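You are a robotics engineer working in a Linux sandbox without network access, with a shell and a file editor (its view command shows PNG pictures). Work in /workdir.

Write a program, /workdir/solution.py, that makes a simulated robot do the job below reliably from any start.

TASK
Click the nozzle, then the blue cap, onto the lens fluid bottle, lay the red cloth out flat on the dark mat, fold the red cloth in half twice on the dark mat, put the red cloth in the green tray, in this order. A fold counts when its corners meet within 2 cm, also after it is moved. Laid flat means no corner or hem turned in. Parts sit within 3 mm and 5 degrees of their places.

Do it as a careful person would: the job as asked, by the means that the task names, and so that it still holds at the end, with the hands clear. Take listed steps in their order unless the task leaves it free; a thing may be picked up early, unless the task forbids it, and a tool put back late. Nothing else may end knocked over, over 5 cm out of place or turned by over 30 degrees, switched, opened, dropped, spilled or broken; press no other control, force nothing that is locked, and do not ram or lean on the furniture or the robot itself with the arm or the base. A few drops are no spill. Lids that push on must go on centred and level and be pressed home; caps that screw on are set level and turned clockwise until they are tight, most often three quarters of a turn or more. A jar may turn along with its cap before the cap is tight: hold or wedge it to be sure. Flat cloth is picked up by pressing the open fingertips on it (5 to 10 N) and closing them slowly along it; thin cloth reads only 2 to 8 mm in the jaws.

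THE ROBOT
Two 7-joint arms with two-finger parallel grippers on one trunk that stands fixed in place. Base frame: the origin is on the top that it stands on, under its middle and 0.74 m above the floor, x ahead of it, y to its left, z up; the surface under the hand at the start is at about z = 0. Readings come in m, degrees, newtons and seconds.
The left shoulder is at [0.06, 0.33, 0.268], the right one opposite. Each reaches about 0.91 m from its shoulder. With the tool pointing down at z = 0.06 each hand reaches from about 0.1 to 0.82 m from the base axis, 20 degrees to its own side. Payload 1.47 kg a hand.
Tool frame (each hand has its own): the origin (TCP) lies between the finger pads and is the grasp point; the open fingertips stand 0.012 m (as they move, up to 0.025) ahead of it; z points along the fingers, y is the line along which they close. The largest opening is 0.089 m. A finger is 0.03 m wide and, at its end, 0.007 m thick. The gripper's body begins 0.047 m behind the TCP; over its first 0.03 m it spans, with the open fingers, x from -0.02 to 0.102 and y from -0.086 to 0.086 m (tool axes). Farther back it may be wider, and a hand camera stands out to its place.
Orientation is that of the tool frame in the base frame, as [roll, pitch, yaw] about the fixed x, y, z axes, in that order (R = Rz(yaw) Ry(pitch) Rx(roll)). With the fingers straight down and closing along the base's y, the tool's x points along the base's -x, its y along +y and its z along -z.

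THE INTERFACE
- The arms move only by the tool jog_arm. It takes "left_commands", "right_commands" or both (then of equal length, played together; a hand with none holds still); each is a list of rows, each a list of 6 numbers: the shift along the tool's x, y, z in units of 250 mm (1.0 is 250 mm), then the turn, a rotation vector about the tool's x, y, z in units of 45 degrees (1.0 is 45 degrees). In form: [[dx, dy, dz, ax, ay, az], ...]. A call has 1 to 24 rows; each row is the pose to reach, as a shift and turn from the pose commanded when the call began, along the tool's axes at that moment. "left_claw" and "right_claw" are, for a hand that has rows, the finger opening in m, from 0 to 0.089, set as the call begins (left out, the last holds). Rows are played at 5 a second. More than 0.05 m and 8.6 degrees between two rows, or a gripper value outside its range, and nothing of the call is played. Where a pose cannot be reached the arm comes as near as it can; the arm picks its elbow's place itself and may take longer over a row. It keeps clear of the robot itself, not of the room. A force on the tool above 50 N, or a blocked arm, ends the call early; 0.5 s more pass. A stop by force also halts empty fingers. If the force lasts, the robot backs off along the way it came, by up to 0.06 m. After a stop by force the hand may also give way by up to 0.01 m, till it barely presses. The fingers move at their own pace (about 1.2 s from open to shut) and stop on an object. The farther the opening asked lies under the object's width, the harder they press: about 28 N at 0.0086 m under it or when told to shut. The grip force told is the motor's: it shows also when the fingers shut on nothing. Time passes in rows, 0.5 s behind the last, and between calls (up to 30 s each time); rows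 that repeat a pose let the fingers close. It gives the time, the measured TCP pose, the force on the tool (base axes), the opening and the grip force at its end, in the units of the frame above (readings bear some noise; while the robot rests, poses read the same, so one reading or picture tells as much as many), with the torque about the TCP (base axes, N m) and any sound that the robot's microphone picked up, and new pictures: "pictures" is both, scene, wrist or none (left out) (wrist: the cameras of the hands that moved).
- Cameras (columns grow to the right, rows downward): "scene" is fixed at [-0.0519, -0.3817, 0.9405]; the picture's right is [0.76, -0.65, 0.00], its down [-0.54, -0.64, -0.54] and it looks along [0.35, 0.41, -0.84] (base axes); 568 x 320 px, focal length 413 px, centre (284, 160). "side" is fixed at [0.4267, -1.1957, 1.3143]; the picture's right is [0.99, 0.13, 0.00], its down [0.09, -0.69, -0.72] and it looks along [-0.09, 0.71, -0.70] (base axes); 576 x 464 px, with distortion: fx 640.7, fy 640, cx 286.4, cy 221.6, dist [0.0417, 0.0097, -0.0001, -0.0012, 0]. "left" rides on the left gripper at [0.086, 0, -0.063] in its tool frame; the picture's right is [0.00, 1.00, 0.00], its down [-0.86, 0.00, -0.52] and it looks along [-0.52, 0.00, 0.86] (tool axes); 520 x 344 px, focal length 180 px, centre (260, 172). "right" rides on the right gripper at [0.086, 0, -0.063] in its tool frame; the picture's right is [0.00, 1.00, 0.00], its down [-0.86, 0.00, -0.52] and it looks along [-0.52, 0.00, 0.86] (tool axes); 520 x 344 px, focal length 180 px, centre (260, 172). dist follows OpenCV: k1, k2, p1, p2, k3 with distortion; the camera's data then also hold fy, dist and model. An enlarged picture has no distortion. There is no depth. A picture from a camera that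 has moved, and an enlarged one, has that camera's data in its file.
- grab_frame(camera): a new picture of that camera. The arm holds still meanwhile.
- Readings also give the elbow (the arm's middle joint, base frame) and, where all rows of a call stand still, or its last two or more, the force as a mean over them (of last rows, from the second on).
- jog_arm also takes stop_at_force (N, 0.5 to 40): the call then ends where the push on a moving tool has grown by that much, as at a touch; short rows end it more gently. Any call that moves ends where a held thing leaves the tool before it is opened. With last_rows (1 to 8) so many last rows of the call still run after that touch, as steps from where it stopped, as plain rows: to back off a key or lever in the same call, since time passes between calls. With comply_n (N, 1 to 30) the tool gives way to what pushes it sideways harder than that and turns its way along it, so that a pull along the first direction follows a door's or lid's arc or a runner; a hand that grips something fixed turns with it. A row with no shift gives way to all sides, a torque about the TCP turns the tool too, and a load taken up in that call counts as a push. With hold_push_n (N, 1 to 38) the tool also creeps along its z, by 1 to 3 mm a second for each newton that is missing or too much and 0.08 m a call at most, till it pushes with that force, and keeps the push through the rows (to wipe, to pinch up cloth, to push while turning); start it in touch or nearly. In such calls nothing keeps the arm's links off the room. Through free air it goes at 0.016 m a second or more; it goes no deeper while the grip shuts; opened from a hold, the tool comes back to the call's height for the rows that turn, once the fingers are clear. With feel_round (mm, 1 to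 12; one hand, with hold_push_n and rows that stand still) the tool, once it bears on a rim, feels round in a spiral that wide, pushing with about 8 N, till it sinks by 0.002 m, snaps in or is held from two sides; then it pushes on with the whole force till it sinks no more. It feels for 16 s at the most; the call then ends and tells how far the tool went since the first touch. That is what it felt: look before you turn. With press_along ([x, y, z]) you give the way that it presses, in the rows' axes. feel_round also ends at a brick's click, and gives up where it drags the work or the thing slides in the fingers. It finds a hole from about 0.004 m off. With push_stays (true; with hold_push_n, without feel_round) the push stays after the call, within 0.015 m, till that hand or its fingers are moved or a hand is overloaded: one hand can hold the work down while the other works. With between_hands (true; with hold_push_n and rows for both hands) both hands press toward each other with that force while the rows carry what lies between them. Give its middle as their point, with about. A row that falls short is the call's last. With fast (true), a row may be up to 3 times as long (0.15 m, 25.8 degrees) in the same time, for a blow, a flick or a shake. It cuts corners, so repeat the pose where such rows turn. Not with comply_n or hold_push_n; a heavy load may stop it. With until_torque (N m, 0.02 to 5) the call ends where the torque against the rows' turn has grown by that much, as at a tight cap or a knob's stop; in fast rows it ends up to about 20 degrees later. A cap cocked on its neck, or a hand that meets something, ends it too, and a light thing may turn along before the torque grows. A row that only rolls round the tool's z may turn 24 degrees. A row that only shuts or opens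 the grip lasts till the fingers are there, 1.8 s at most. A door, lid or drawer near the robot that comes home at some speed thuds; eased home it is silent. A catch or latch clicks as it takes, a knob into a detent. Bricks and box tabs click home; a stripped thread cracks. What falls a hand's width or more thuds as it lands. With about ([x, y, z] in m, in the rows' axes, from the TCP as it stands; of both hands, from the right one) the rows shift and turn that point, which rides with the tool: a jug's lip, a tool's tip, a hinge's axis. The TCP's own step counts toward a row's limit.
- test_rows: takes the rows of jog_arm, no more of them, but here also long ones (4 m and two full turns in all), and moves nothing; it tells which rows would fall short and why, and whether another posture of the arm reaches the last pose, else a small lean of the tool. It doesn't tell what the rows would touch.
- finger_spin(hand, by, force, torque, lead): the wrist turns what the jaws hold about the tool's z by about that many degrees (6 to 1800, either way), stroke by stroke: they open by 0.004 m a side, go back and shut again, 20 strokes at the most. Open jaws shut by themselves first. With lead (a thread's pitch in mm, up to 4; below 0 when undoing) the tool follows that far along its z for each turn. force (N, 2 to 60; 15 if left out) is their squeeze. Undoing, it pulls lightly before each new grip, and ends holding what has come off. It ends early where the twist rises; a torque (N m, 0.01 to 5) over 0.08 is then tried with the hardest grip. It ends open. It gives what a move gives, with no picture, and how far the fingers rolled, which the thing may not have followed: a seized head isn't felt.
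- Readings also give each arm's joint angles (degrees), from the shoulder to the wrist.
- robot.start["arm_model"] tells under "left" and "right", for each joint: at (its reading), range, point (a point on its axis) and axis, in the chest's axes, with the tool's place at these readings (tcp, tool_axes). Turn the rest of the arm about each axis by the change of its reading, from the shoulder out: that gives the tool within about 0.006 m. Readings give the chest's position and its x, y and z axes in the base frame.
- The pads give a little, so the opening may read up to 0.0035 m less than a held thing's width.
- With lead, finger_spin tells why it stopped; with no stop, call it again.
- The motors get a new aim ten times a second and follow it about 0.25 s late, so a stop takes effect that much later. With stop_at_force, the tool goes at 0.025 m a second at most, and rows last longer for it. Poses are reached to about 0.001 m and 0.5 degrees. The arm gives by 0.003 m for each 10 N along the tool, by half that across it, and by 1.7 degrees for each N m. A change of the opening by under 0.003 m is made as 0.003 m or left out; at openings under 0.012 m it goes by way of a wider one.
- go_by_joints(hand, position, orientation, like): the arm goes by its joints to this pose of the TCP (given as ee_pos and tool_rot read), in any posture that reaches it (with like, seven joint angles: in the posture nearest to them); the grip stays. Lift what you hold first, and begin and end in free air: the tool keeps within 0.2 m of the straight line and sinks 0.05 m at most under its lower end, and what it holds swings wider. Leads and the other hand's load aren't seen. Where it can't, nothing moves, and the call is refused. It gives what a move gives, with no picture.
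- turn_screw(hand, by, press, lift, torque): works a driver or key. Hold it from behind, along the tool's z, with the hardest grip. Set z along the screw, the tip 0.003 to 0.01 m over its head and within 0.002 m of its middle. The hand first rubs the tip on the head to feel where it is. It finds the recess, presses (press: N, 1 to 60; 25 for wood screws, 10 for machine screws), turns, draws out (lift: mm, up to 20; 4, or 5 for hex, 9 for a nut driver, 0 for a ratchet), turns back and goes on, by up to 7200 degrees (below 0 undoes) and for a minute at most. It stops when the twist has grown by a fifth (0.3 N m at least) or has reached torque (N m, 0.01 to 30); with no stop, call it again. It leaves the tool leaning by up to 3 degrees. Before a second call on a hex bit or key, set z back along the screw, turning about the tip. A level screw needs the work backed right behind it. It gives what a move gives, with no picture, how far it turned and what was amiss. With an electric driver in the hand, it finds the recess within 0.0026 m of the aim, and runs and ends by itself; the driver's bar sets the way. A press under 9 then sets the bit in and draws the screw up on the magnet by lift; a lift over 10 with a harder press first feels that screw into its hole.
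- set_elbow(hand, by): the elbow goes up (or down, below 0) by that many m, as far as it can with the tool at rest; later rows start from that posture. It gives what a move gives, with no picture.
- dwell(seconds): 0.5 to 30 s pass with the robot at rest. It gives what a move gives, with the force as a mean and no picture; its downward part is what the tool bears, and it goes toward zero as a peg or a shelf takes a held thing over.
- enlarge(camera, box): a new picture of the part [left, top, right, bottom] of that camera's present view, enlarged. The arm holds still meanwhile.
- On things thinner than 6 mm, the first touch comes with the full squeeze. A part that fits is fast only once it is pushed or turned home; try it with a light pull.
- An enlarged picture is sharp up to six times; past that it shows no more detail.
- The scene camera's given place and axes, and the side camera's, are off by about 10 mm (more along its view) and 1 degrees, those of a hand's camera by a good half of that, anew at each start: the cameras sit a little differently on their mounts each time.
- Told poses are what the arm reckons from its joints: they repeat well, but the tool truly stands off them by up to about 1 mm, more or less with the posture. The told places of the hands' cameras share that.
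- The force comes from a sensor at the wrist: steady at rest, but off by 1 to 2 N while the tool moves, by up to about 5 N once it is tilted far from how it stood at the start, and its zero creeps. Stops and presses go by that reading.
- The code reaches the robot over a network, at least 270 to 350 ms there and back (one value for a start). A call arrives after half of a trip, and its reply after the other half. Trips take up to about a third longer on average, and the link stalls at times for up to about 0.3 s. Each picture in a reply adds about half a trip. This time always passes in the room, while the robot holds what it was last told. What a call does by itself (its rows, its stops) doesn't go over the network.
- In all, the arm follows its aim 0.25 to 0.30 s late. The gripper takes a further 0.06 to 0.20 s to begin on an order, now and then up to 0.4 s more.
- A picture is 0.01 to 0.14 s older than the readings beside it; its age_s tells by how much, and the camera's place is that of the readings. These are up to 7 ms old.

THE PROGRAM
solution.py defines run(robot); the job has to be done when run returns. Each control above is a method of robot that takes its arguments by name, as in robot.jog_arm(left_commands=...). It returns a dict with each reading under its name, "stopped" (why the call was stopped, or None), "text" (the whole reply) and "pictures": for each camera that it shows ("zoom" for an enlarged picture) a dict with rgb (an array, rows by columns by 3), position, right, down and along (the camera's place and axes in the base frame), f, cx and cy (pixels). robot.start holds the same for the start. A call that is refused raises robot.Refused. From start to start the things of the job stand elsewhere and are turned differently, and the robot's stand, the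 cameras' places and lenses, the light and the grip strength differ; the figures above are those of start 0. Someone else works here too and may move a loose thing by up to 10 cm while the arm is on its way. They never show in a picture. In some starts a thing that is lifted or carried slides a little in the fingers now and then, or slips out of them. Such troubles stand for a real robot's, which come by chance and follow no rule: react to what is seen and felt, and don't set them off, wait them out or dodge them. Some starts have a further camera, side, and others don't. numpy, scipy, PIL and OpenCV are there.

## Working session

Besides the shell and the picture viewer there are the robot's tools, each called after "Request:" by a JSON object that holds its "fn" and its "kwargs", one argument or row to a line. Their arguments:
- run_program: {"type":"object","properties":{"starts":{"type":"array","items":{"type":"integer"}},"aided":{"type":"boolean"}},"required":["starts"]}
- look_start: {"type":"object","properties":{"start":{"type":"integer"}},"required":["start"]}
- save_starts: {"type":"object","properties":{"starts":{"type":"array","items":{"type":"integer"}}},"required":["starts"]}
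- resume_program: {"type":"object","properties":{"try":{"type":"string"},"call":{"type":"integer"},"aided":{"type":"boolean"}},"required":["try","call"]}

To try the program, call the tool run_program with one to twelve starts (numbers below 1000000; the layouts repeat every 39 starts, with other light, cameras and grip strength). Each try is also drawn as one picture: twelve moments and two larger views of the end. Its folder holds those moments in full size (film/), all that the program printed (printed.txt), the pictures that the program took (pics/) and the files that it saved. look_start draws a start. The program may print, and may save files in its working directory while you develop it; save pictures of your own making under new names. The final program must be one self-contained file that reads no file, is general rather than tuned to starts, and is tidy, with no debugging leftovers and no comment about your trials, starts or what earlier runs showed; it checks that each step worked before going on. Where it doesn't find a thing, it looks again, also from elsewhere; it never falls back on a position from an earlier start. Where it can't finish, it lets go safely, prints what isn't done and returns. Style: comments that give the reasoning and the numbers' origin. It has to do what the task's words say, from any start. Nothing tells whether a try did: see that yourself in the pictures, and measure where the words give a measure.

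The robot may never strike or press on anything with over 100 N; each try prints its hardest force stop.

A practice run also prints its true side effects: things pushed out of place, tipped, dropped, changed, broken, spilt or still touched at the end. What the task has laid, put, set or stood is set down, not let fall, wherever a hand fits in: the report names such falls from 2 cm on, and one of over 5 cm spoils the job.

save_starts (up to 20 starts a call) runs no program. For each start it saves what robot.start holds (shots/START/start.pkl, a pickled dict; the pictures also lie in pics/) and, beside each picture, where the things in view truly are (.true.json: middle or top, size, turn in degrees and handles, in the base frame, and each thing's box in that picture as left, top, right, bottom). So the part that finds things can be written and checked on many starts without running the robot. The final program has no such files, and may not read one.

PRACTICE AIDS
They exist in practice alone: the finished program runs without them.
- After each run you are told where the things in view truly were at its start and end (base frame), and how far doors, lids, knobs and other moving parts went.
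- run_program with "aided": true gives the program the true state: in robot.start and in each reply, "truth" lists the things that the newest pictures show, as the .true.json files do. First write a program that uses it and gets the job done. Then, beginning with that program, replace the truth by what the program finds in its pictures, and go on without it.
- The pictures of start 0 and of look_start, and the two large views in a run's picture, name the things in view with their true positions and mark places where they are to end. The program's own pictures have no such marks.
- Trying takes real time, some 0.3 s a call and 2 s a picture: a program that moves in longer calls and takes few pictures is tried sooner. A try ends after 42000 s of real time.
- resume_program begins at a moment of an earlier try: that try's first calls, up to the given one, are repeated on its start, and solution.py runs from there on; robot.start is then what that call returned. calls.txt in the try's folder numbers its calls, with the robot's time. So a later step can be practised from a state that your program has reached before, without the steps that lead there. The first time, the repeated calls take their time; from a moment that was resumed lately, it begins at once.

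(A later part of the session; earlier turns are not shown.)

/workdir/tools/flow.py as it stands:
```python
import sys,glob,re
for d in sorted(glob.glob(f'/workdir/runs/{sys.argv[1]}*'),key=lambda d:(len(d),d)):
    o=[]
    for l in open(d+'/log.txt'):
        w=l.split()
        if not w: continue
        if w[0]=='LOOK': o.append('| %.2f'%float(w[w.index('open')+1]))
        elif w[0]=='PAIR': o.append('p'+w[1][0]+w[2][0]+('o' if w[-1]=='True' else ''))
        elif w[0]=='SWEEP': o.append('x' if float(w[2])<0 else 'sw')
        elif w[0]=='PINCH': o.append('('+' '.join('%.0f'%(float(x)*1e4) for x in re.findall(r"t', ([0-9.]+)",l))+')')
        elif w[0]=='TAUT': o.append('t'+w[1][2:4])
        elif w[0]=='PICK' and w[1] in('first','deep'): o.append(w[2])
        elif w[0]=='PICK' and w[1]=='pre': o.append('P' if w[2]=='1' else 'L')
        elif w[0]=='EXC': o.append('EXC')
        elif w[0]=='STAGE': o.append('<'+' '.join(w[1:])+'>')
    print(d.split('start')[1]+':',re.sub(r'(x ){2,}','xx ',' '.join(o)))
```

Request:
{"fn": "run_program", "kwargs": {
  "starts": [0,2,4,7,9,11,12,14,16,19,22,26],
  "aided": true
}}

```text
start 0: the program ran to its end; ended at 495 s after 211 calls; force stops 0; side effects: none; picture: runs/034_start0/film.png
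truly, at the start (base frame, m): lens fluid bottle middle [0.31, -0.103, 0.037], turned -63.0 degrees; white dropper nozzle middle [0.166, -0.038, 0.014], turned 156.0 degrees; blue dropper cap middle [0.131, -0.139, 0.01], turned -75.0 degrees; red cloth middle [0.303, -0.249, 0.016], its own corners [[0.217, -0.185, 0.01], [0.269, -0.231, 0.001], [0.283, -0.377, 0.001], [0.428, -0.242, 0.001]], 31% lying open; dark mat top [0.405, 0.23, 0.0], turned 90.0 degrees; cloth tray top [0.554, -0.075, 0.004], turned -73.0 degrees; green tray middle [0.554, -0.075, 0.011], turned -73.0 degrees; pegged wooden platter middle [0.305, -0.57, 0.019], turned -90.0 degrees
truly, at the end (base frame, m): lens fluid bottle middle [0.31, -0.103, 0.037], turned -63.0 degrees; white dropper nozzle middle [0.166, -0.038, 0.014], turned 156.0 degrees; blue dropper cap middle [0.131, -0.139, 0.01], turned -75.0 degrees; red cloth middle [0.38, 0.283, 0.011], its own corners [[0.371, 0.415, 0.016], [0.327, 0.323, 0.013], [0.429, 0.122, 0.014], [0.426, 0.336, 0.001]], 32% lying open; dark mat top [0.405, 0.23, 0.0], turned 90.0 degrees; cloth tray top [0.554, -0.075, 0.004], turned -73.0 degrees; folded green t-shirt middle [0.305, 0.601, 0.03], turned -89.0 degrees; folded orange t-shirt middle [0.311, 0.607, 0.01], turned -91.0 degrees; green tray middle [0.554, -0.075, 0.011], turned -73.0 degrees; small yellow t-shirt middle [0.588, 0.62, 0.035], its own corners (two of the hem, then the upper outer ends) [[0.491, 0.599, 0.002], [0.581, 0.585, 0.001], [0.66, 0.55, 0.001], [0.554, 0.718, 0.001]], the middle of its top edge [0.686, 0.659, 0.008], 23% lying open
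EXC

start 2: the program ran to its end; ended at 422 s after 189 calls; force stops 0; side effects: none; picture: runs/034_start2/film.png
truly, at the start (base frame, m): lens fluid bottle middle [0.338, -0.168, 0.037], turned -85.0 degrees; white dropper nozzle middle [0.229, -0.148, 0.014], turned 170.0 degrees; blue dropper cap middle [0.201, -0.196, 0.01], turned -138.0 degrees; red cloth middle [0.278, -0.351, 0.017], its own corners [[0.198, -0.278, 0.005], [0.236, -0.343, 0.001], [0.272, -0.481, 0.001], [0.382, -0.324, 0.003]], 29% lying open; dark mat top [0.405, 0.13, 0.0], turned 90.0 degrees; cloth tray top [0.564, -0.263, 0.004], turned -82.0 degrees; green tray middle [0.564, -0.263, 0.011], turned -82.0 degrees; pegged wooden platter middle [0.305, -0.67, 0.019], turned -90.0 degrees; window handle middle [0.779, -0.594, 0.537], turned to 0.0 degrees (shut 0.0, open 90.0)
truly, at the end (base frame, m): lens fluid bottle middle [0.338, -0.168, 0.037], turned -85.0 degrees; white dropper nozzle middle [0.229, -0.148, 0.014], turned 170.0 degrees; blue dropper cap middle [0.201, -0.196, 0.01], turned -138.0 degrees; red cloth middle [0.317, 0.126, 0.006], its own corners [[0.282, -0.079, 0.001], [0.399, 0.123, 0.021], [0.237, 0.294, 0.002], [0.423, 0.144, 0.028]], 40% lying open; dark mat top [0.405, 0.13, 0.0], turned 90.0 degrees; cloth tray top [0.564, -0.263, 0.004], turned -82.0 degrees; folded green t-shirt middle [0.305, 0.501, 0.03], turned -89.0 degrees; folded orange t-shirt middle [0.311, 0.506, 0.01], turned -91.0 degrees; small yellow t-shirt middle [0.589, 0.52, 0.035], its own corners (two of the hem, then the upper outer ends) [[0.491, 0.498, 0.002], [0.581, 0.484, 0.001], [0.66, 0.449, 0.001], [0.554, 0.618, 0.001]], the middle of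 its top edge [0.686, 0.559, 0.008], 23% lying open; green tray middle [0.564, -0.263, 0.011], turned -82.0 degrees
truly, parts that move: window handle turns from 0 (shut) to 90 (open) degrees: 0 at the start, 0 to 0 on the way, 0 at the end
EXC

start 4: the program ran to its end; ended at 454 s after 223 calls; force stops 0; side effects: none; picture: runs/034_start4/film.png
truly, at the start (base frame, m): lens fluid bottle middle [0.334, -0.086, 0.037], turned -135.0 degrees; white dropper nozzle middle [0.213, -0.155, 0.014], turned 49.0 degrees; blue dropper cap middle [0.15, -0.017, 0.01], turned 162.0 degrees; red cloth middle [0.255, -0.299, 0.017], its own corners [[0.171, -0.231, 0.006], [0.192, -0.301, 0.001], [0.268, -0.43, 0.001], [0.379, -0.32, 0.003]], 28% lying open; dark mat top [0.405, 0.18, 0.0], turned 90.0 degrees; cloth tray top [0.546, -0.214, 0.004], turned -85.0 degrees; green tray middle [0.546, -0.214, 0.011], turned -85.0 degrees; pegged wooden platter middle [0.305, -0.62, 0.019], turned -90.0 degrees; nylon glide ring middle [0.12, -0.545, 0.006], turned 90.0 degrees
truly, at the end (base frame, m): lens fluid bottle middle [0.334, -0.086, 0.037], turned -135.0 degrees; white dropper nozzle middle [0.213, -0.155, 0.014], turned 49.0 degrees; blue dropper cap middle [0.15, -0.017, 0.01], turned 162.0 degrees; red cloth middle [0.544, -0.206, 0.007], its own corners [[0.457, -0.154, 0.006], [0.462, -0.167, 0.008], [0.451, -0.168, 0.005], [0.455, -0.158, 0.006]], 27% lying open; dark mat top [0.405, 0.18, 0.0], turned 90.0 degrees; cloth tray top [0.546, -0.214, 0.004], turned -85.0 degrees; folded green t-shirt middle [0.305, 0.551, 0.03], turned -89.0 degrees; folded orange t-shirt middle [0.311, 0.556, 0.01], turned -91.0 degrees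; green tray middle [0.546, -0.214, 0.011], turned -85.0 degrees; small yellow t-shirt middle [0.589, 0.57, 0.035], its own corners (two of the hem, then the upper outer ends) [[0.491, 0.548, 0.002], [0.581, 0.534, 0.001], [0.66, 0.499, 0.001], [0.554, 0.668, 0.001]], the middle of its top edge [0.686, 0.609, 0.008], 23% lying open
flat8 P20 T15

start 7: the program ran to its end; ended at 371 s after 173 calls; force stops 0; side effects: none; picture: runs/034_start7/film.png
truly, at the start (base frame, m): lens fluid bottle middle [0.282, -0.086, 0.037], turned -90.0 degrees; white dropper nozzle middle [0.219, -0.109, 0.014], turned 65.0 degrees; blue dropper cap middle [0.157, -0.174, 0.01], turned -83.0 degrees; red cloth middle [0.253, -0.299, 0.016], its own corners [[0.167, -0.235, 0.01], [0.219, -0.281, 0.001], [0.233, -0.427, 0.001], [0.378, -0.292, 0.001]], 31% lying open; dark mat top [0.355, 0.18, 0.0], turned 90.0 degrees; cloth tray top [0.527, -0.219, 0.004], turned -115.0 degrees; pegged wooden platter middle [0.255, -0.62, 0.019], turned -90.0 degrees; green tray middle [0.527, -0.219, 0.011], turned -115.0 degrees
truly, at the end (base frame, m): lens fluid bottle middle [0.282, -0.086, 0.037], turned -90.0 degrees; white dropper nozzle middle [0.219, -0.109, 0.014], turned 65.0 degrees; blue dropper cap middle [0.157, -0.174, 0.01], turned -83.0 degrees; red cloth middle [0.533, -0.209, 0.008], its own corners [[0.441, -0.148, 0.005], [0.464, -0.144, 0.006], [0.447, -0.19, 0.007], [0.431, -0.188, 0.006]], 30% lying open; dark mat top [0.355, 0.18, 0.0], turned 90.0 degrees; cloth tray top [0.527, -0.219, 0.004], turned -115.0 degrees; folded green t-shirt middle [0.255, 0.551, 0.03], turned -89.0 degrees; folded orange t-shirt middle [0.261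, 0.557, 0.01], turned -91.0 degrees; green tray middle [0.527, -0.219, 0.011], turned -115.0 degrees; small yellow t-shirt middle [0.538, 0.57, 0.035], its own corners (two of the hem, then the upper outer ends) [[0.441, 0.549, 0.002], [0.531, 0.535, 0.001], [0.61, 0.499, 0.001], [0.504, 0.668, 0.001]], the middle of its top edge [0.636, 0.609, 0.008], 23% lying open
flat5 P54 T55

start 9: the program ran to its end; ended at 326 s after 158 calls; force stops 0; side effects: none; picture: runs/034_start9/film.png
truly, at the start (base frame, m): lens fluid bottle middle [0.299, -0.079, 0.037], turned 71.0 degrees; white dropper nozzle middle [0.197, -0.188, 0.014], turned -138.0 degrees; blue dropper cap middle [0.156, -0.074, 0.01], turned 0.0 degrees; red cloth middle [0.264, -0.3, 0.014], its own corners [[0.196, -0.225, 0.005], [0.151, -0.284, 0.02], [0.261, -0.441, 0.001], [0.383, -0.36, 0.001]], 32% lying open; dark mat top [0.405, 0.18, 0.0], turned 90.0 degrees; cloth tray top [0.584, -0.097, 0.004], turned -70.0 degrees; green tray middle [0.584, -0.097, 0.011], turned -70.0 degrees; pegged wooden platter middle [0.305, -0.62, 0.019], turned -90.0 degrees; window handle middle [0.779, -0.544, 0.537], turned to 0.0 degrees (shut 0.0, open 90.0)
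truly, at the end (base frame, m): lens fluid bottle middle [0.299, -0.079, 0.037], turned 71.0 degrees; white dropper nozzle middle [0.195, -0.186, 0.014], turned -141.0 degrees; blue dropper cap middle [0.156, -0.074, 0.01], turned 0.0 degrees; red cloth middle [0.409, 0.224, 0.001], its own corners [[0.555, 0.076, 0.001], [0.54, 0.361, 0.001], [0.264, 0.375, 0.001], [0.26, 0.08, 0.002]], 99% lying open; dark mat top [0.405, 0.18, 0.0], turned 90.0 degrees; cloth tray top [0.584, -0.097, 0.004], turned -70.0 degrees; green tray middle [0.584, -0.097, 0.011], turned -70.0 degrees; small yellow t-shirt middle [0.589, 0.57, 0.035], its own corners (two of the hem, then the upper outer ends) [[0.491, 0.548, 0.002], [0.581, 0.534, 0.001], [0.66, 0.499, 0.001], [0.554, 0.668, 0.001]], the middle of its top edge [0.686, 0.609, 0.008], 23% lying open; folded green t-shirt middle [0.305, 0.551, 0.03], turned -89.0 degrees; folded orange t-shirt middle [0.311, 0.556, 0.01], turned -91.0 degrees
truly, parts that move: window handle turns from 0 (shut) to 90 (open) degrees: 0 at the start, 0 to 0 on the way, 0 at the end
EXC

start 11: the program ran to its end; ended at 341 s after 160 calls; force stops 0; side effects: none; picture: runs/034_start11/film.png
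truly, at the start (base frame, m): lens fluid bottle middle [0.405, -0.056, 0.037], turned -34.0 degrees; white dropper nozzle middle [0.264, -0.058, 0.014], turned -104.0 degrees; blue dropper cap middle [0.316, -0.09, 0.01], turned 132.0 degrees; red cloth middle [0.303, -0.249, 0.016], its own corners [[0.217, -0.185, 0.01], [0.269, -0.231, 0.001], [0.283, -0.377, 0.001], [0.428, -0.242, 0.001]], 31% lying open; dark mat top [0.405, 0.23, 0.0], turned 90.0 degrees; cloth tray top [0.576, -0.104, 0.004], turned -89.0 degrees; green tray middle [0.576, -0.104, 0.011], turned -89.0 degrees; pegged wooden platter middle [0.305, -0.57, 0.019], turned -90.0 degrees
truly, at the end (base frame, m): lens fluid bottle middle [0.405, -0.056, 0.037], turned -34.0 degrees; white dropper nozzle middle [0.264, -0.058, 0.014], turned -104.0 degrees; blue dropper cap middle [0.316, -0.09, 0.01], turned 132.0 degrees; red cloth middle [0.579, -0.116, 0.01], its own corners [[0.526, -0.046, 0.013], [0.502, -0.087, 0.005], [0.52, -0.071, 0.021], [0.523, -0.055, 0.005]], 25% lying open; dark mat top [0.405, 0.23, 0.0], turned 90.0 degrees; cloth tray top [0.576, -0.104, 0.004], turned -89.0 degrees; folded green t-shirt middle [0.305, 0.601, 0.03], turned -89.0 degrees; folded orange t-shirt middle [0.311, 0.607, 0.01], turned -91.0 degrees; green tray middle [0.576, -0.104, 0.011], turned -89.0 degrees; small yellow t-shirt middle [0.588, 0.62, 0.035], its own corners (two of the hem, then the upper outer ends) [[0.491, 0.599, 0.002], [0.581, 0.585, 0.001], [0.66, 0.55, 0.001], [0.554, 0.718, 0.001]], the middle of its top edge [0.686, 0.659, 0.008], 23% lying open
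flat4 P45 T48

start 12: the program ran to its end; ended at 428 s after 204 calls; force stops 0; side effects: none; picture: runs/034_start12/film.png
truly, at the start (base frame, m): lens fluid bottle middle [0.277, -0.048, 0.037], turned 26.0 degrees; white dropper nozzle middle [0.088, -0.145, 0.014], turned -46.0 degrees; blue dropper cap middle [0.262, -0.133, 0.01], turned 2.0 degrees; red cloth middle [0.252, -0.249, 0.016], its own corners [[0.167, -0.185, 0.011], [0.219, -0.231, 0.001], [0.233, -0.377, 0.001], [0.367, -0.237, 0.001]], 30% lying open; dark mat top [0.355, 0.23, 0.0], turned 90.0 degrees; cloth tray top [0.472, -0.157, 0.004], turned -85.0 degrees; green tray middle [0.472, -0.157, 0.011], turned -85.0 degrees
truly, at the end (base frame, m): lens fluid bottle middle [0.277, -0.048, 0.037], turned 26.0 degrees; white dropper nozzle middle [0.088, -0.145, 0.014], turned -46.0 degrees; blue dropper cap middle [0.262, -0.133, 0.01], turned 2.0 degrees; red cloth middle [0.33, 0.181, 0.003], its own corners [[0.183, 0.31, 0.001], [0.472, 0.322, 0.001], [0.461, 0.034, 0.001], [0.208, 0.052, 0.012]], 86% lying open; dark mat top [0.355, 0.23, 0.0], turned 90.0 degrees; cloth tray top [0.473, -0.152, 0.004], turned -83.0 degrees; folded green t-shirt middle [0.255, 0.601, 0.03], turned -89.0 degrees; folded orange t-shirt middle [0.261, 0.607, 0.01], turned -91.0 degrees; green tray middle [0.473, -0.152, 0.011], turned -83.0 degrees; small yellow t-shirt middle [0.538, 0.62, 0.035], its own corners (two of the hem, then the upper outer ends) [[0.441, 0.599, 0.002], [0.531, 0.585, 0.001], [0.61, 0.549, 0.001], [0.504, 0.718, 0.001]], the middle of its top edge [0.636, 0.659, 0.008], 23% lying open
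EXC

start 14: the program ran to its end; ended at 583 s after 275 calls; force stops 0; side effects: none; picture: runs/034_start14/film.png
truly, at the start (base frame, m): lens fluid bottle middle [0.359, -0.193, 0.037], turned 107.0 degrees; white dropper nozzle middle [0.349, -0.125, 0.014], turned 120.0 degrees; blue dropper cap middle [0.094, -0.091, 0.01], turned 68.0 degrees; red cloth middle [0.303, -0.299, 0.016], its own corners [[0.217, -0.235, 0.01], [0.269, -0.281, 0.001], [0.283, -0.427, 0.001], [0.428, -0.292, 0.001]], 31% lying open; dark mat top [0.405, 0.18, 0.0], turned 90.0 degrees; cloth tray top [0.564, -0.127, 0.004], turned -91.0 degrees; green tray middle [0.564, -0.127, 0.011], turned -91.0 degrees
truly, at the end (base frame, m): lens fluid bottle middle [0.359, -0.193, 0.037], turned 107.0 degrees; white dropper nozzle middle [0.349, -0.125, 0.014], turned 120.0 degrees; blue dropper cap middle [0.094, -0.091, 0.01], turned 68.0 degrees; red cloth middle [0.396, 0.171, 0.002], its own corners [[0.542, 0.313, 0.005], [0.255, 0.317, 0.001], [0.252, 0.024, 0.001], [0.509, 0.083, 0.001]], 91% lying open; dark mat top [0.405, 0.18, 0.0], turned 90.0 degrees; cloth tray top [0.564, -0.127, 0.004], turned -91.0 degrees; green tray middle [0.564, -0.127, 0.011], turned -91.0 degrees; small yellow t-shirt middle [0.588, 0.57, 0.035], its own corners (two of the hem, then the upper outer ends) [[0.491, 0.549, 0.002], [0.581, 0.535, 0.001], [0.66, 0.5, 0.001], [0.554, 0.668, 0.001]], the middle of its top edge [0.686, 0.609, 0.008], 23% lying open; folded green t-shirt middle [0.305, 0.551, 0.03], turned -89.0 degrees; folded orange t-shirt middle [0.311, 0.557, 0.01], turned -91.0 degrees
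flat5 none1 EXC

start 16: the program ran to its end; ended at 447 s after 210 calls; force stops 0; side effects: none; picture: runs/034_start16/film.png
truly, at the start (base frame, m): lens fluid bottle middle [0.319, -0.033, 0.037], turned 82.0 degrees; white dropper nozzle middle [0.147, 0.013, 0.014], turned 63.0 degrees; blue dropper cap middle [0.145, -0.074, 0.01], turned -27.0 degrees; red cloth middle [0.266, -0.246, 0.015], its own corners [[0.185, -0.185, 0.005], [0.142, -0.219, 0.001], [0.256, -0.378, 0.001], [0.39, -0.297, 0.002]], 33% lying open; dark mat top [0.405, 0.23, 0.0], turned 90.0 degrees; cloth tray top [0.571, -0.143, 0.004], turned -63.0 degrees; green tray middle [0.571, -0.143, 0.011], turned -63.0 degrees; pegged wooden platter middle [0.305, -0.57, 0.019], turned -90.0 degrees
truly, at the end (base frame, m): lens fluid bottle middle [0.319, -0.033, 0.037], turned 82.0 degrees; white dropper nozzle middle [0.147, 0.013, 0.014], turned 63.0 degrees; blue dropper cap middle [0.145, -0.074, 0.01], turned -27.0 degrees; red cloth middle [0.575, -0.147, 0.008], its own corners [[0.485, -0.094, 0.006], [0.493, -0.126, 0.016], [0.49, -0.113, 0.005], [0.477, -0.109, 0.005]], 28% lying open; dark mat top [0.405, 0.23, 0.0], turned 90.0 degrees; cloth tray top [0.571, -0.143, 0.004], turned -63.0 degrees; folded green t-shirt middle [0.305, 0.601, 0.03], turned -89.0 degrees; folded orange t-shirt middle [0.311, 0.607, 0.01], turned -91.0 degrees; green tray middle [0.571, -0.143, 0.011], turned -63.0 degrees; small yellow t-shirt middle [0.588, 0.62, 0.035], its own corners (two of the hem, then the upper outer ends) [[0.491, 0.599, 0.002], [0.581, 0.585, 0.001], [0.66, 0.55, 0.001], [0.554, 0.718, 0.001]], the middle of its top edge [0.686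, 0.659, 0.008], 23% lying open
flat7 P23 T34

start 19: the program ran to its end; ended at 385 s after 182 calls; force stops 0; side effects: none; picture: runs/034_start19/film.png
truly, at the start (base frame, m): lens fluid bottle middle [0.21, -0.084, 0.037], turned 160.0 degrees; white dropper nozzle middle [0.317, -0.089, 0.014], turned 106.0 degrees; blue dropper cap middle [0.065, -0.077, 0.01], turned 168.0 degrees; red cloth middle [0.282, -0.295, 0.016], its own corners [[0.199, -0.232, 0.001], [0.243, -0.3, 0.003], [0.268, -0.424, 0.001], [0.416, -0.324, 0.001]], 31% lying open; dark mat top [0.405, 0.18, 0.0], turned 90.0 degrees; cloth tray top [0.569, -0.175, 0.004], turned -67.0 degrees; pegged wooden platter middle [0.305, -0.62, 0.019], turned -90.0 degrees; window handle middle [0.779, -0.543, 0.537], turned to 0.0 degrees (shut 0.0, open 90.0); green tray middle [0.569, -0.175, 0.011], turned -67.0 degrees
truly, at the end (base frame, m): lens fluid bottle middle [0.21, -0.084, 0.037], turned 160.0 degrees; white dropper nozzle middle [0.317, -0.089, 0.014], turned 106.0 degrees; blue dropper cap middle [0.065, -0.077, 0.01], turned 168.0 degrees; red cloth middle [0.417, 0.154, 0.002], its own corners [[0.496, 0.291, 0.008], [0.5, 0.007, 0.009], [0.271, 0.016, 0.002], [0.305, 0.291, 0.013]], 85% lying open; dark mat top [0.405, 0.18, 0.0], turned 90.0 degrees; cloth tray top [0.569, -0.175, 0.004], turned -67.0 degrees; green tray middle [0.569, -0.175, 0.011], turned -67.0 degrees; small yellow t-shirt middle [0.588, 0.57, 0.035], its own corners (two of the hem, then the upper outer ends) [[0.491, 0.549, 0.002], [0.581, 0.535, 0.001], [0.66, 0.5, 0.001], [0.554, 0.668, 0.001]], the middle of its top edge [0.686, 0.609, 0.008], 23% lying open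; folded green t-shirt middle [0.305, 0.551, 0.03], turned -89.0 degrees; folded orange t-shirt middle [0.311, 0.557, 0.01], turned -91.0 degrees
truly, parts that move: window handle turns from 0 (shut) to 90 (open) degrees: 0 at the start, 0 to 0 on the way, 0 at the end
EXC

start 22: the program ran to its end; ended at 359 s after 167 calls; force stops 0; side effects: none; picture: runs/034_start22/film.png
truly, at the start (base frame, m): lens fluid bottle middle [0.323, -0.135, 0.037], turned 177.0 degrees; white dropper nozzle middle [0.348, -0.072, 0.014], turned -137.0 degrees; blue dropper cap middle [0.226, -0.105, 0.01], turned 157.0 degrees; red cloth middle [0.261, -0.256, 0.019], its own corners [[0.176, -0.188, 0.001], [0.228, -0.244, 0.001], [0.259, -0.371, 0.001], [0.386, -0.28, 0.001]], 28% lying open; dark mat top [0.405, 0.23, 0.0], turned 90.0 degrees; cloth tray top [0.514, -0.052, 0.004], turned -93.0 degrees; green tray middle [0.514, -0.052, 0.011], turned -93.0 degrees
truly, at the end (base frame, m): lens fluid bottle middle [0.323, -0.135, 0.037], turned 177.0 degrees; white dropper nozzle middle [0.348, -0.072, 0.014], turned -137.0 degrees; blue dropper cap middle [0.226, -0.105, 0.01], turned 157.0 degrees; red cloth middle [0.327, 0.293, 0.002], its own corners [[0.212, 0.129, 0.007], [0.168, 0.406, 0.012], [0.4, 0.451, 0.012], [0.442, 0.165, 0.007]], 85% lying open; dark mat top [0.405, 0.23, 0.0], turned 90.0 degrees; cloth tray top [0.514, -0.052, 0.004], turned -93.0 degrees; folded green t-shirt middle [0.305, 0.601, 0.03], turned -89.0 degrees; small yellow t-shirt middle [0.588, 0.62, 0.035], its own corners (two of the hem, then the upper outer ends) [[0.491, 0.599, 0.002], [0.581, 0.585, 0.001], [0.66, 0.55, 0.001], [0.554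, 0.718, 0.001]], the middle of its top edge [0.686, 0.659, 0.008], 23% lying open; folded orange t-shirt middle [0.311, 0.607, 0.01], turned -91.0 degrees
EXC

start 26: the program ran to its end; ended at 433 s after 204 calls; force stops 0; side effects: none; picture: runs/034_start26/film.png
truly, at the start (base frame, m): lens fluid bottle middle [0.131, -0.023, 0.037], turned 113.0 degrees; white dropper nozzle middle [0.32, -0.08, 0.014], turned 135.0 degrees; blue dropper cap middle [0.187, -0.176, 0.01], turned 23.0 degrees; red cloth middle [0.303, -0.299, 0.016], its own corners [[0.217, -0.235, 0.01], [0.269, -0.281, 0.001], [0.283, -0.427, 0.001], [0.428, -0.292, 0.001]], 31% lying open; dark mat top [0.405, 0.18, 0.0], turned 90.0 degrees; cloth tray top [0.537, -0.179, 0.004], turned -77.0 degrees; pegged wooden platter middle [0.305, -0.62, 0.019], turned -90.0 degrees; green tray middle [0.537, -0.179, 0.011], turned -77.0 degrees
truly, at the end (base frame, m): lens fluid bottle middle [0.131, -0.023, 0.037], turned 113.0 degrees; white dropper nozzle middle [0.32, -0.08, 0.014], turned 135.0 degrees; blue dropper cap middle [0.187, -0.176, 0.01], turned 23.0 degrees; red cloth middle [0.547, -0.193, 0.009], its own corners [[0.478, -0.122, 0.005], [0.476, -0.121, 0.006], [0.445, -0.166, 0.005], [0.458, -0.188, 0.005]], 28% lying open; dark mat top [0.405, 0.18, 0.0], turned 90.0 degrees; cloth tray top [0.537, -0.179, 0.004], turned -77.0 degrees; folded green t-shirt middle [0.305, 0.551, 0.03], turned -89.0 degrees; folded orange t-shirt middle [0.311, 0.557, 0.01], turned -91.0 degrees; green tray middle [0.537, -0.179, 0.011], turned -77.0 degrees; small yellow t-shirt middle [0.588, 0.57, 0.035], its own corners (two of the hem, then the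 upper outer ends) [[0.491, 0.549, 0.002], [0.581, 0.535, 0.001], [0.66, 0.5, 0.001], [0.554, 0.668, 0.001]], the middle of its top edge [0.686, 0.609, 0.008], 23% lying open
flat7 P77 T69
```

```bash
cd /workdir; python3 tools/flow.py 034; for s in 4 7 11 16 26 14; do echo == $s; sed -n '/STAGE flat/,/STAGE tray/p' runs/034_start$s/log.txt | grep -E '^(OFF|PICK|PINCH|FOLD2|SKEW)' | head -32 | cut -c1-170 | awk '/^PICK/{printf "%s=%s%s ",$2,$3,$4; next} {print}' | sed 's/\.0\b//g'; done
```

```text
0: 0.032 B | 0.31 p3B P (36 0) (86) t33 | 0.35 p02 P (29 25) t27 | 0.47 p30 L (32 22) t25 | 0.77 p30 L (32 22) t25 | 0.77 p32 L (22 22) t25 | 0.93 p23 P (22 22) t26 | 0.94 pN2 P (22 14) t25 | 0.84 xx sw | 0.87 p32 P (11 22) t25 EXC
2: 0.045 C | 0.29 p3A L (25 0) (55) t14 | 0.59 p0N L (21 21) t19 | 0.72 pN0 P (21 15) t20 | 0.87 xx sw | 0.89 xx sw | 0.91 x sw | 0.16 L (15) | 0.30 pNN L (36 36) t23 | 0.30 pN2 L (15 29) t31 EXC
4: 0.045 C | 0.28 p3C L (36 21) t14 | 0.31 p32 L (21 15) t22 | 0.70 p12 L (21 21) t27 | 0.94 sw | 0.97 sw | 0.97 sw | 0.98 sw | 0.99 <flat 8> (21 21) | 0.51 <fold1> (36 36) | 0.27 <fold2 spread 20> (108) | 0.27 <tray True spread 15 traymoved 0.000>
7: 0.045 B | 0.31 p3B L (23 21) t17 | 0.58 p32 L (21 21) t26 | 0.95 x sw | 0.97 sw | 0.97 <flat 5> (21 21) | 0.51 <fold1> (104 31) | 0.29 <fold2 spread 54> (21) | 0.30 <tray True spread 55 traymoved 0.000>
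9: 0.045 B | 0.32 p3B P (53 20) t21 | 0.57 p32 P (20 20) t26 | 0.94 sw | 0.96 sw | 0.95 sw | 0.95 sw | 0.96 sw sw | 0.96 sw | 0.99 sw EXC
11: 0.045 B | 0.31 p3B P (45 19) t19 | 0.59 p32 L (19 19) t27 | 0.96 sw | 0.97 <flat 4> (13 16) | 0.46 <fold1> (26 45) | 0.24 <fold2 spread 45> (29) | 0.25 <tray True spread 48 traymoved 0.000>
12: 0.045 C | 0.30 p3A P (0 21) (0) | 0.35 p3C P (23 16) t11 | 0.22 pN2 L (36 21) t18 | 0.27 p0N P (21 112) t31 | 0.40 p10 P (31 23) t22 | 0.43 p1N P (21 29) t21 | 0.48 p03 P (21 21) t25 | 0.81 xx sw | 0.83 xx sw EXC
14: 0.032 C | 0.31 p3C L (35 19) t16 | 0.52 p32 P (19 19) t27 | 0.94 sw | 0.95 sw | 0.96 <flat 5> (0 19) <fold1 none> | 0.88 P (19) | 0.50 pN1 L (19 24) t28 | 0.72 p2N P (19 29) t23 | 0.88 x sw | 0.90 xx sw | 0.90 xx sw | 0.90 p12 P (19 19) t27 | 0.92 x sw | 0.91 xx sw | 0.91 sw EXC
16: 0.045 B | 0.33 p3B P (28 19) t21 | 0.60 pN2 P (15 19) t21 | 0.84 p30 L (19 19) t26 | 0.93 sw | 0.94 sw | 0.95 sw | 0.96 <flat 7> (19 19) | 0.53 <fold1> (28 109) | 0.28 <fold2 spread 23> (112) | 0.28 <tray True spread 34 traymoved 0.000>
19: 0.045 B | 0.31 p3B P (36 19) t17 | 0.45 p31 P (19 19) t33 | 0.47 p12 P (24 19) t23 | 0.71 p32 P (19 19) t26 | 0.95 x sw | 0.95 sw | 0.95 sw | 0.95 sw | 0.96 p01o L (19 19) t27 EXC
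22: 0.032 B | 0.28 p3B P (40 20) t23 | 0.63 p32 P (20 20) t27 | 0.96 sw | 0.98 sw | 0.96 sw | 0.94 sw | 0.95 p23o P (20 20) t27 | 0.82 xx sw | 0.83 xx sw EXC
26: 0.045 C | 0.31 p3C P (31 19) t16 | 0.42 p32 P (19 19) t26 | 0.93 sw | 0.95 sw | 0.95 sw | 0.95 sw | 0.96 <flat 7> (19 19) | 0.52 <fold1> (29 113) | 0.29 <fold2 spread 77> (29) | 0.28 <tray True spread 69 traymoved 0.000>
== 4
bias1=0 OFF before 1 e [150, -143, 145, -147] u [140, 147, -153, -150]
grip1=(0.05,0.03) lift=0.006 PINCH [('left', 0.0021, 27.8), ('right', 0.0021, 27.7)]
OFF hung 1 e [9, -6, 3, -3] u [141, 146, -147, -151] z [34, 35, 32, 33] top 0.18 spread 16
OFF laid0 1 e [-129, -130, -128, -133] u [142, 146, -150, -151] z [1, 2, 1, 2] top 0.024 spread 5
OFF laid1 1 e [-129, -130, -129, -133] u [143, 147, -149, -151] z [1, 3, 1, 2] top 0.024 spread 5
OFF released 1 e [-164, -165, -164, -167] u [143, 147, -149, -150] z [1, 3, 1, 2] top 0.011 spread 5
bias2=0 inside=0.016 FOLD2 room 0.009 lean [array([-6., -5.]), array([2., 1.])] ridge 36 width 0.148
OFF before 2 e [147, 149, -149, -145] u [-75, -79, -71, -70]
op2=0.069 draw2=0.038 lift=0.006 PINCH [('left', 0.0036, 7.3), ('right', 0.0036, 27.9)]
OFF tent 2 e [85, 85, -89, -87] u [-77, -79, -74, -74] z [1, 2, 2, 1] top 0.089 spread 174
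OFF hung 2 e [2, 3, -9, -3] u [-72, -78, -70, -72] z [47, 47, 50, 48] top 0.194 spread 14
OFF laid0 2 e [-110, -102, -119, -114] u [-72, -81, -70, -74] z [1, 1, 2, 2] top 0.044 spread 20
OFF laid1 2 e [-109, -102, -118, -114] u [-74, -83, -71, -75] z [1, 1, 2, 2] top 0.044 spread 20
OFF released 2 e [-144, -137, -153, -149] u [-74, -83, -71, -74] z [1, 1, 2, 2] top 0.017 spread 20
PINCH [('right', 0.0108, 20.5)]
OFF edge 2 e [-125, -120, -125, -130] u [-70, -78, -65, -69] z [2, 1, 3, 2] top 0.039 spread 15
OFF in 2 e [-140, -133, -128, -142] u [-60, -68, -58, -57] z [6, 5, 8, 6] top 0.037 spread 14
OFF left 2 e [-154, -147, -143, -157] u [-57, -65, -55, -54] z [6, 5, 8, 6] top 0.023 spread 15
== 7
bias1=0.004 OFF before 1 e [145, -141, 153, -140] u [146, 146, -145, -149]
grip1=(0.05,0.03) lift=0.009 PINCH [('left', 0.0021, 27.8), ('right', 0.0021, 28.1)]
OFF hung 1 e [8, -12, 24, 0] u [144, 152, -143, -144] z [37, 35, 33, 31] top 0.178 spread 24
OFF laid0 1 e [-112, -125, -109, -124] u [144, 150, -153, -148] z [1, 1, 1, 1] top 0.023 spread 16
OFF laid1 1 e [-113, -123, -116, -126] u [146, 151, -150, -146] z [1, 1, 1, 1] top 0.025 spread 11
OFF released 1 e [-149, -153, -151, -162] u [145, 153, -149, -144] z [1, 1, 1, 1] top 0.014 spread 12
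bias2=0.004 inside=0.022 FOLD2 room 0.007 lean [array([-7., -5.]), array([2., 1.])] ridge 35 width 0.150
OFF before 2 e [154, 150, -147, -140] u [-68, -80, -69, -64]
op2=0.06 draw2=0.038 lift=0.006 PINCH [('left', 0.0104, 24), ('right', 0.0031, 9.1)]
OFF tent 2 e [98, 80, -89, -91] u [-86, -96, -76, -67] z [1, 1, 1, 1] top 0.087 spread 190
OFF hung 2 e [-2, 22, -15, -14] u [-78, -77, -75, -58] z [33, 49, 49, 34] top 0.193 spread 44
OFF laid0 2 e [-126, -91, -116, -130] u [-78, -100, -78, -62] z [1, 1, 2, 2] top 0.043 spread 55
OFF laid1 2 e [-127, -91, -116, -130] u [-81, -100, -78, -62] z [1, 1, 2, 2] top 0.042 spread 54
OFF released 2 e [-162, -126, -150, -165] u [-80, -100, -76, -62] z [1, 1, 2, 2] top 0.021 spread 54
PINCH [('right', 0.0021, 28.2)]
OFF edge 2 e [-146, -113, -121, -145] u [-60, -84, -60, -41] z [1, 1, 2, 2] top 0.037 spread 54
OFF in 2 e [-157, -129, -117, -148] u [-27, -57, -45, -5] z [5, 6, 7, 6] top 0.052 spread 55
OFF left 2 e [-171, -143, -133, -162] u [-26, -56, -43, -4] z [5, 6, 7, 6] top 0.028 spread 55
== 11
bias1=0.004 OFF before 1 e [146, -137, 148, -139] u [142, 146, -151, -148]
grip1=(0.064,0.035) lift=0.009 PINCH [('left', 0.0013, 27.9), ('right', 0.0016, 28.1)]
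OFF hung 1 e [4, -7, 13, 3] u [138, 142, -149, -149] z [6, 39, 9, 42] top 0.169 spread 35
OFF laid0 1 e [-147, -117, -144, -115] u [141, 144, -153, -152] z [1, 1, 1, 2] top 0.013 spread 30
OFF laid1 1 e [-138, -112, -88, -117] u [121, 142, -148, -151] z [1, 17, 1, 2] top 0.022 spread 38
OFF released 1 e [-174, -150, -123, -152] u [119, 141, -148, -151] z [1, 16, 1, 2] top 0.022 spread 36
bias2=0 inside=0.022 FOLD2 room 0.012 lean [array([-10.,  -7.]), array([2., 2.])] ridge 34 width 0.132
OFF before 2 e [147, 151, -141, -118] u [-35, -64, -68, -92]
op2=0.069 draw2=0.038 lift=0.006 PINCH [('left', 0.0026, 27.5), ('right', 0.0045, 8.6)]
OFF tent 2 e [107, 89, -94, -72] u [-55, -88, -64, -90] z [1, 1, 6, 1] top 0.087 spread 201
OFF hung 2 e [7, 46, -22, 5] u [-50, -59, -63, -76] z [34, 56, 53, 56] top 0.191 spread 68
OFF laid0 2 e [-115, -98, -114, -95] u [-60, -49, -68, -89] z [8, 1, 14, 1] top 0.041 spread 40
OFF laid1 2 e [-116, -96, -114, -92] u [-60, -67, -68, -91] z [4, 1, 10, 1] top 0.041 spread 39
OFF released 2 e [-147, -127, -131, -116] u [-62, -68, -78, -94] z [7, 1, 17, 1] top 0.024 spread 45
PINCH [('right', 0.0029, 27.2)]
OFF edge 2 e [-127, -108, -104, -91] u [-43, -51, -56, -75] z [7, 1, 17, 1] top 0.044 spread 49
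OFF in 2 e [-122, -115, -101, -91] u [-23, -29, -38, -58] z [16, 5, 23, 5] top 0.055 spread 47
OFF left 2 e [-137, -129, -115, -105] u [-22, -28, -36, -58] z [13, 5, 21, 5] top 0.027 spread 48
== 16
bias1=0 OFF before 1 e [143, -142, 149, -142] u [145, 136, -141, -150]
grip1=(0.05,0.03) lift=0.006 PINCH [('left', 0.0019, 28.1), ('right', 0.0019, 27.9)]
OFF hung 1 e [-1, -12, 1, -11] u [152, 134, -139, -157] z [32, 37, 15, 49] top 0.178 spread 41
OFF laid0 1 e [-129, -128, -147, -115] u [154, 134, -137, -157] z [1, 9, 1, 3] top 0.022 spread 38
OFF laid1 1 e [-129, -128, -146, -114] u [154, 136, -137, -156] z [1, 8, 1, 4] top 0.022 spread 37
OFF released 1 e [-164, -164, -181, -149] u [154, 135, -137, -156] z [1, 8, 1, 4] top 0.015 spread 37
bias2=0 inside=0.022 FOLD2 room 0.007 lean [array([-7., -5.]), array([2., 1.])] ridge 35 width 0.149
OFF before 2 e [136, 155, -136, -154] u [-87, -55, -68, -68]
op2=0.06 draw2=0.028 lift=0.009 PINCH [('left', 0.0028, 28.3), ('right', 0.0109, 28.2)]
OFF tent 2 e [90, 110, -85, -105] u [-76, -38, -60, -61] z [1, 1, 8, 1] top 0.088 spread 216
OFF hung 2 e [17, 22, -26, -16] u [-71, -46, -63, -58] z [43, 38, 59, 31] top 0.193 spread 55
OFF laid0 2 e [-118, -108, -112, -132] u [-69, -55, -58, -57] z [1, 1, 11, 1] top 0.044 spread 24
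OFF laid1 2 e [-117, -108, -112, -131] u [-68, -56, -58, -57] z [1, 1, 11, 1] top 0.043 spread 22
OFF released 2 e [-146, -140, -140, -161] u [-72, -60, -63, -63] z [1, 1, 11, 1] top 0.027 spread 23
PINCH [('right', 0.0112, 16.9)]
OFF edge 2 e [-125, -119, -114, -139] u [-76, -65, -67, -66] z [1, 1, 11, 1] top 0.034 spread 27
OFF in 2 e [-125, -115, -103, -134] u [-61, -53, -56, -49] z [5, 5, 16, 5] top 0.042 spread 34
OFF left 2 e [-140, -130, -117, -149] u [-61, -51, -55, -47] z [5, 5, 16, 6] top 0.031 spread 34
== 26
bias1=0.004 OFF before 1 e [142, -141, 150, -144] u [151, 152, -145, -138]
grip1=(0.05,0.03) lift=0.006 PINCH [('left', 0.0019, 27.6), ('right', 0.0019, 11)]
OFF hung 1 e [4, 3, 19, -2] u [146, 156, -144, -138] z [34, 36, 32, 32] top 0.179 spread 22
OFF laid0 1 e [-119, -124, -123, -133] u [147, 155, -150, -140] z [1, 1, 1, 1] top 0.022 spread 13
OFF laid1 1 e [-121, -124, -122, -133] u [147, 155, -150, -140] z [1, 1, 1, 1] top 0.022 spread 14
OFF released 1 e [-148, -139, -160, -168] u [151, 163, -143, -130] z [1, 1, 1, 1] top 0.013 spread 15
bias2=0 inside=0.022 FOLD2 room 0.007 lean [array([-7., -4.]), array([2., 1.])] ridge 31 width 0.146
OFF before 2 e [153, 141, -154, -141] u [-71, -80, -71, -79]
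op2=0.06 draw2=0.028 lift=0.009 PINCH [('left', 0.0029, 27.8), ('right', 0.0113, 27.7)]
OFF tent 2 e [106, 93, -112, -101] u [-62, -71, -61, -68] z [1, 2, 2, 1] top 0.083 spread 217
OFF hung 2 e [-20, 3, -20, -29] u [-14, -67, -61, -16] z [7, 45, 33, 10] top 0.188 spread 70
OFF laid0 2 e [-153, -102, -135, -153] u [-6, -69, -60, -9] z [1, 1, 1, 1] top 0.039 spread 81
OFF laid1 2 e [-151, -104, -134, -154] u [-8, -68, -58, -8] z [1, 1, 1, 1] top 0.039 spread 77
OFF released 2 e [-186, -139, -169, -189] u [-9, -68, -58, -8] z [1, 1, 1, 1] top 0.029 spread 77
PINCH [('right', 0.0029, 27.3)]
OFF edge 2 e [-140, -85, -112, -142] u [-33, -80, -79, -34] z [1, 1, 1, 1] top 0.034 spread 74
OFF in 2 e [-137, -85, -110, -140] u [-32, -75, -78, -33] z [5, 5, 5, 6] top 0.037 spread 69
OFF left 2 e [-152, -100, -125, -154] u [-30, -75, -78, -32] z [5, 5, 5, 6] top 0.032 spread 69
== 14
bias1=0.004 OFF before 1 e [145, -143, 150, -141] u [143, 152, -140, -144]
grip1=(0.064,0.035) lift=0.009 PINCH [('left', 0, 22.9), ('right', 0.0019, 27.5)]
pre=1 PINCH [('left', 0.0019, 28.3)]
pre=0 PINCH [('left', 0.0019, 27.7), ('right', 0.0024, 27.8)]
pre=1 PINCH [('left', 0.0019, 27.6), ('right', 0.0029, 28)]
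pre=1 PINCH [('left', 0.0019, 27.7), ('right', 0.0019, 27.5)]
```

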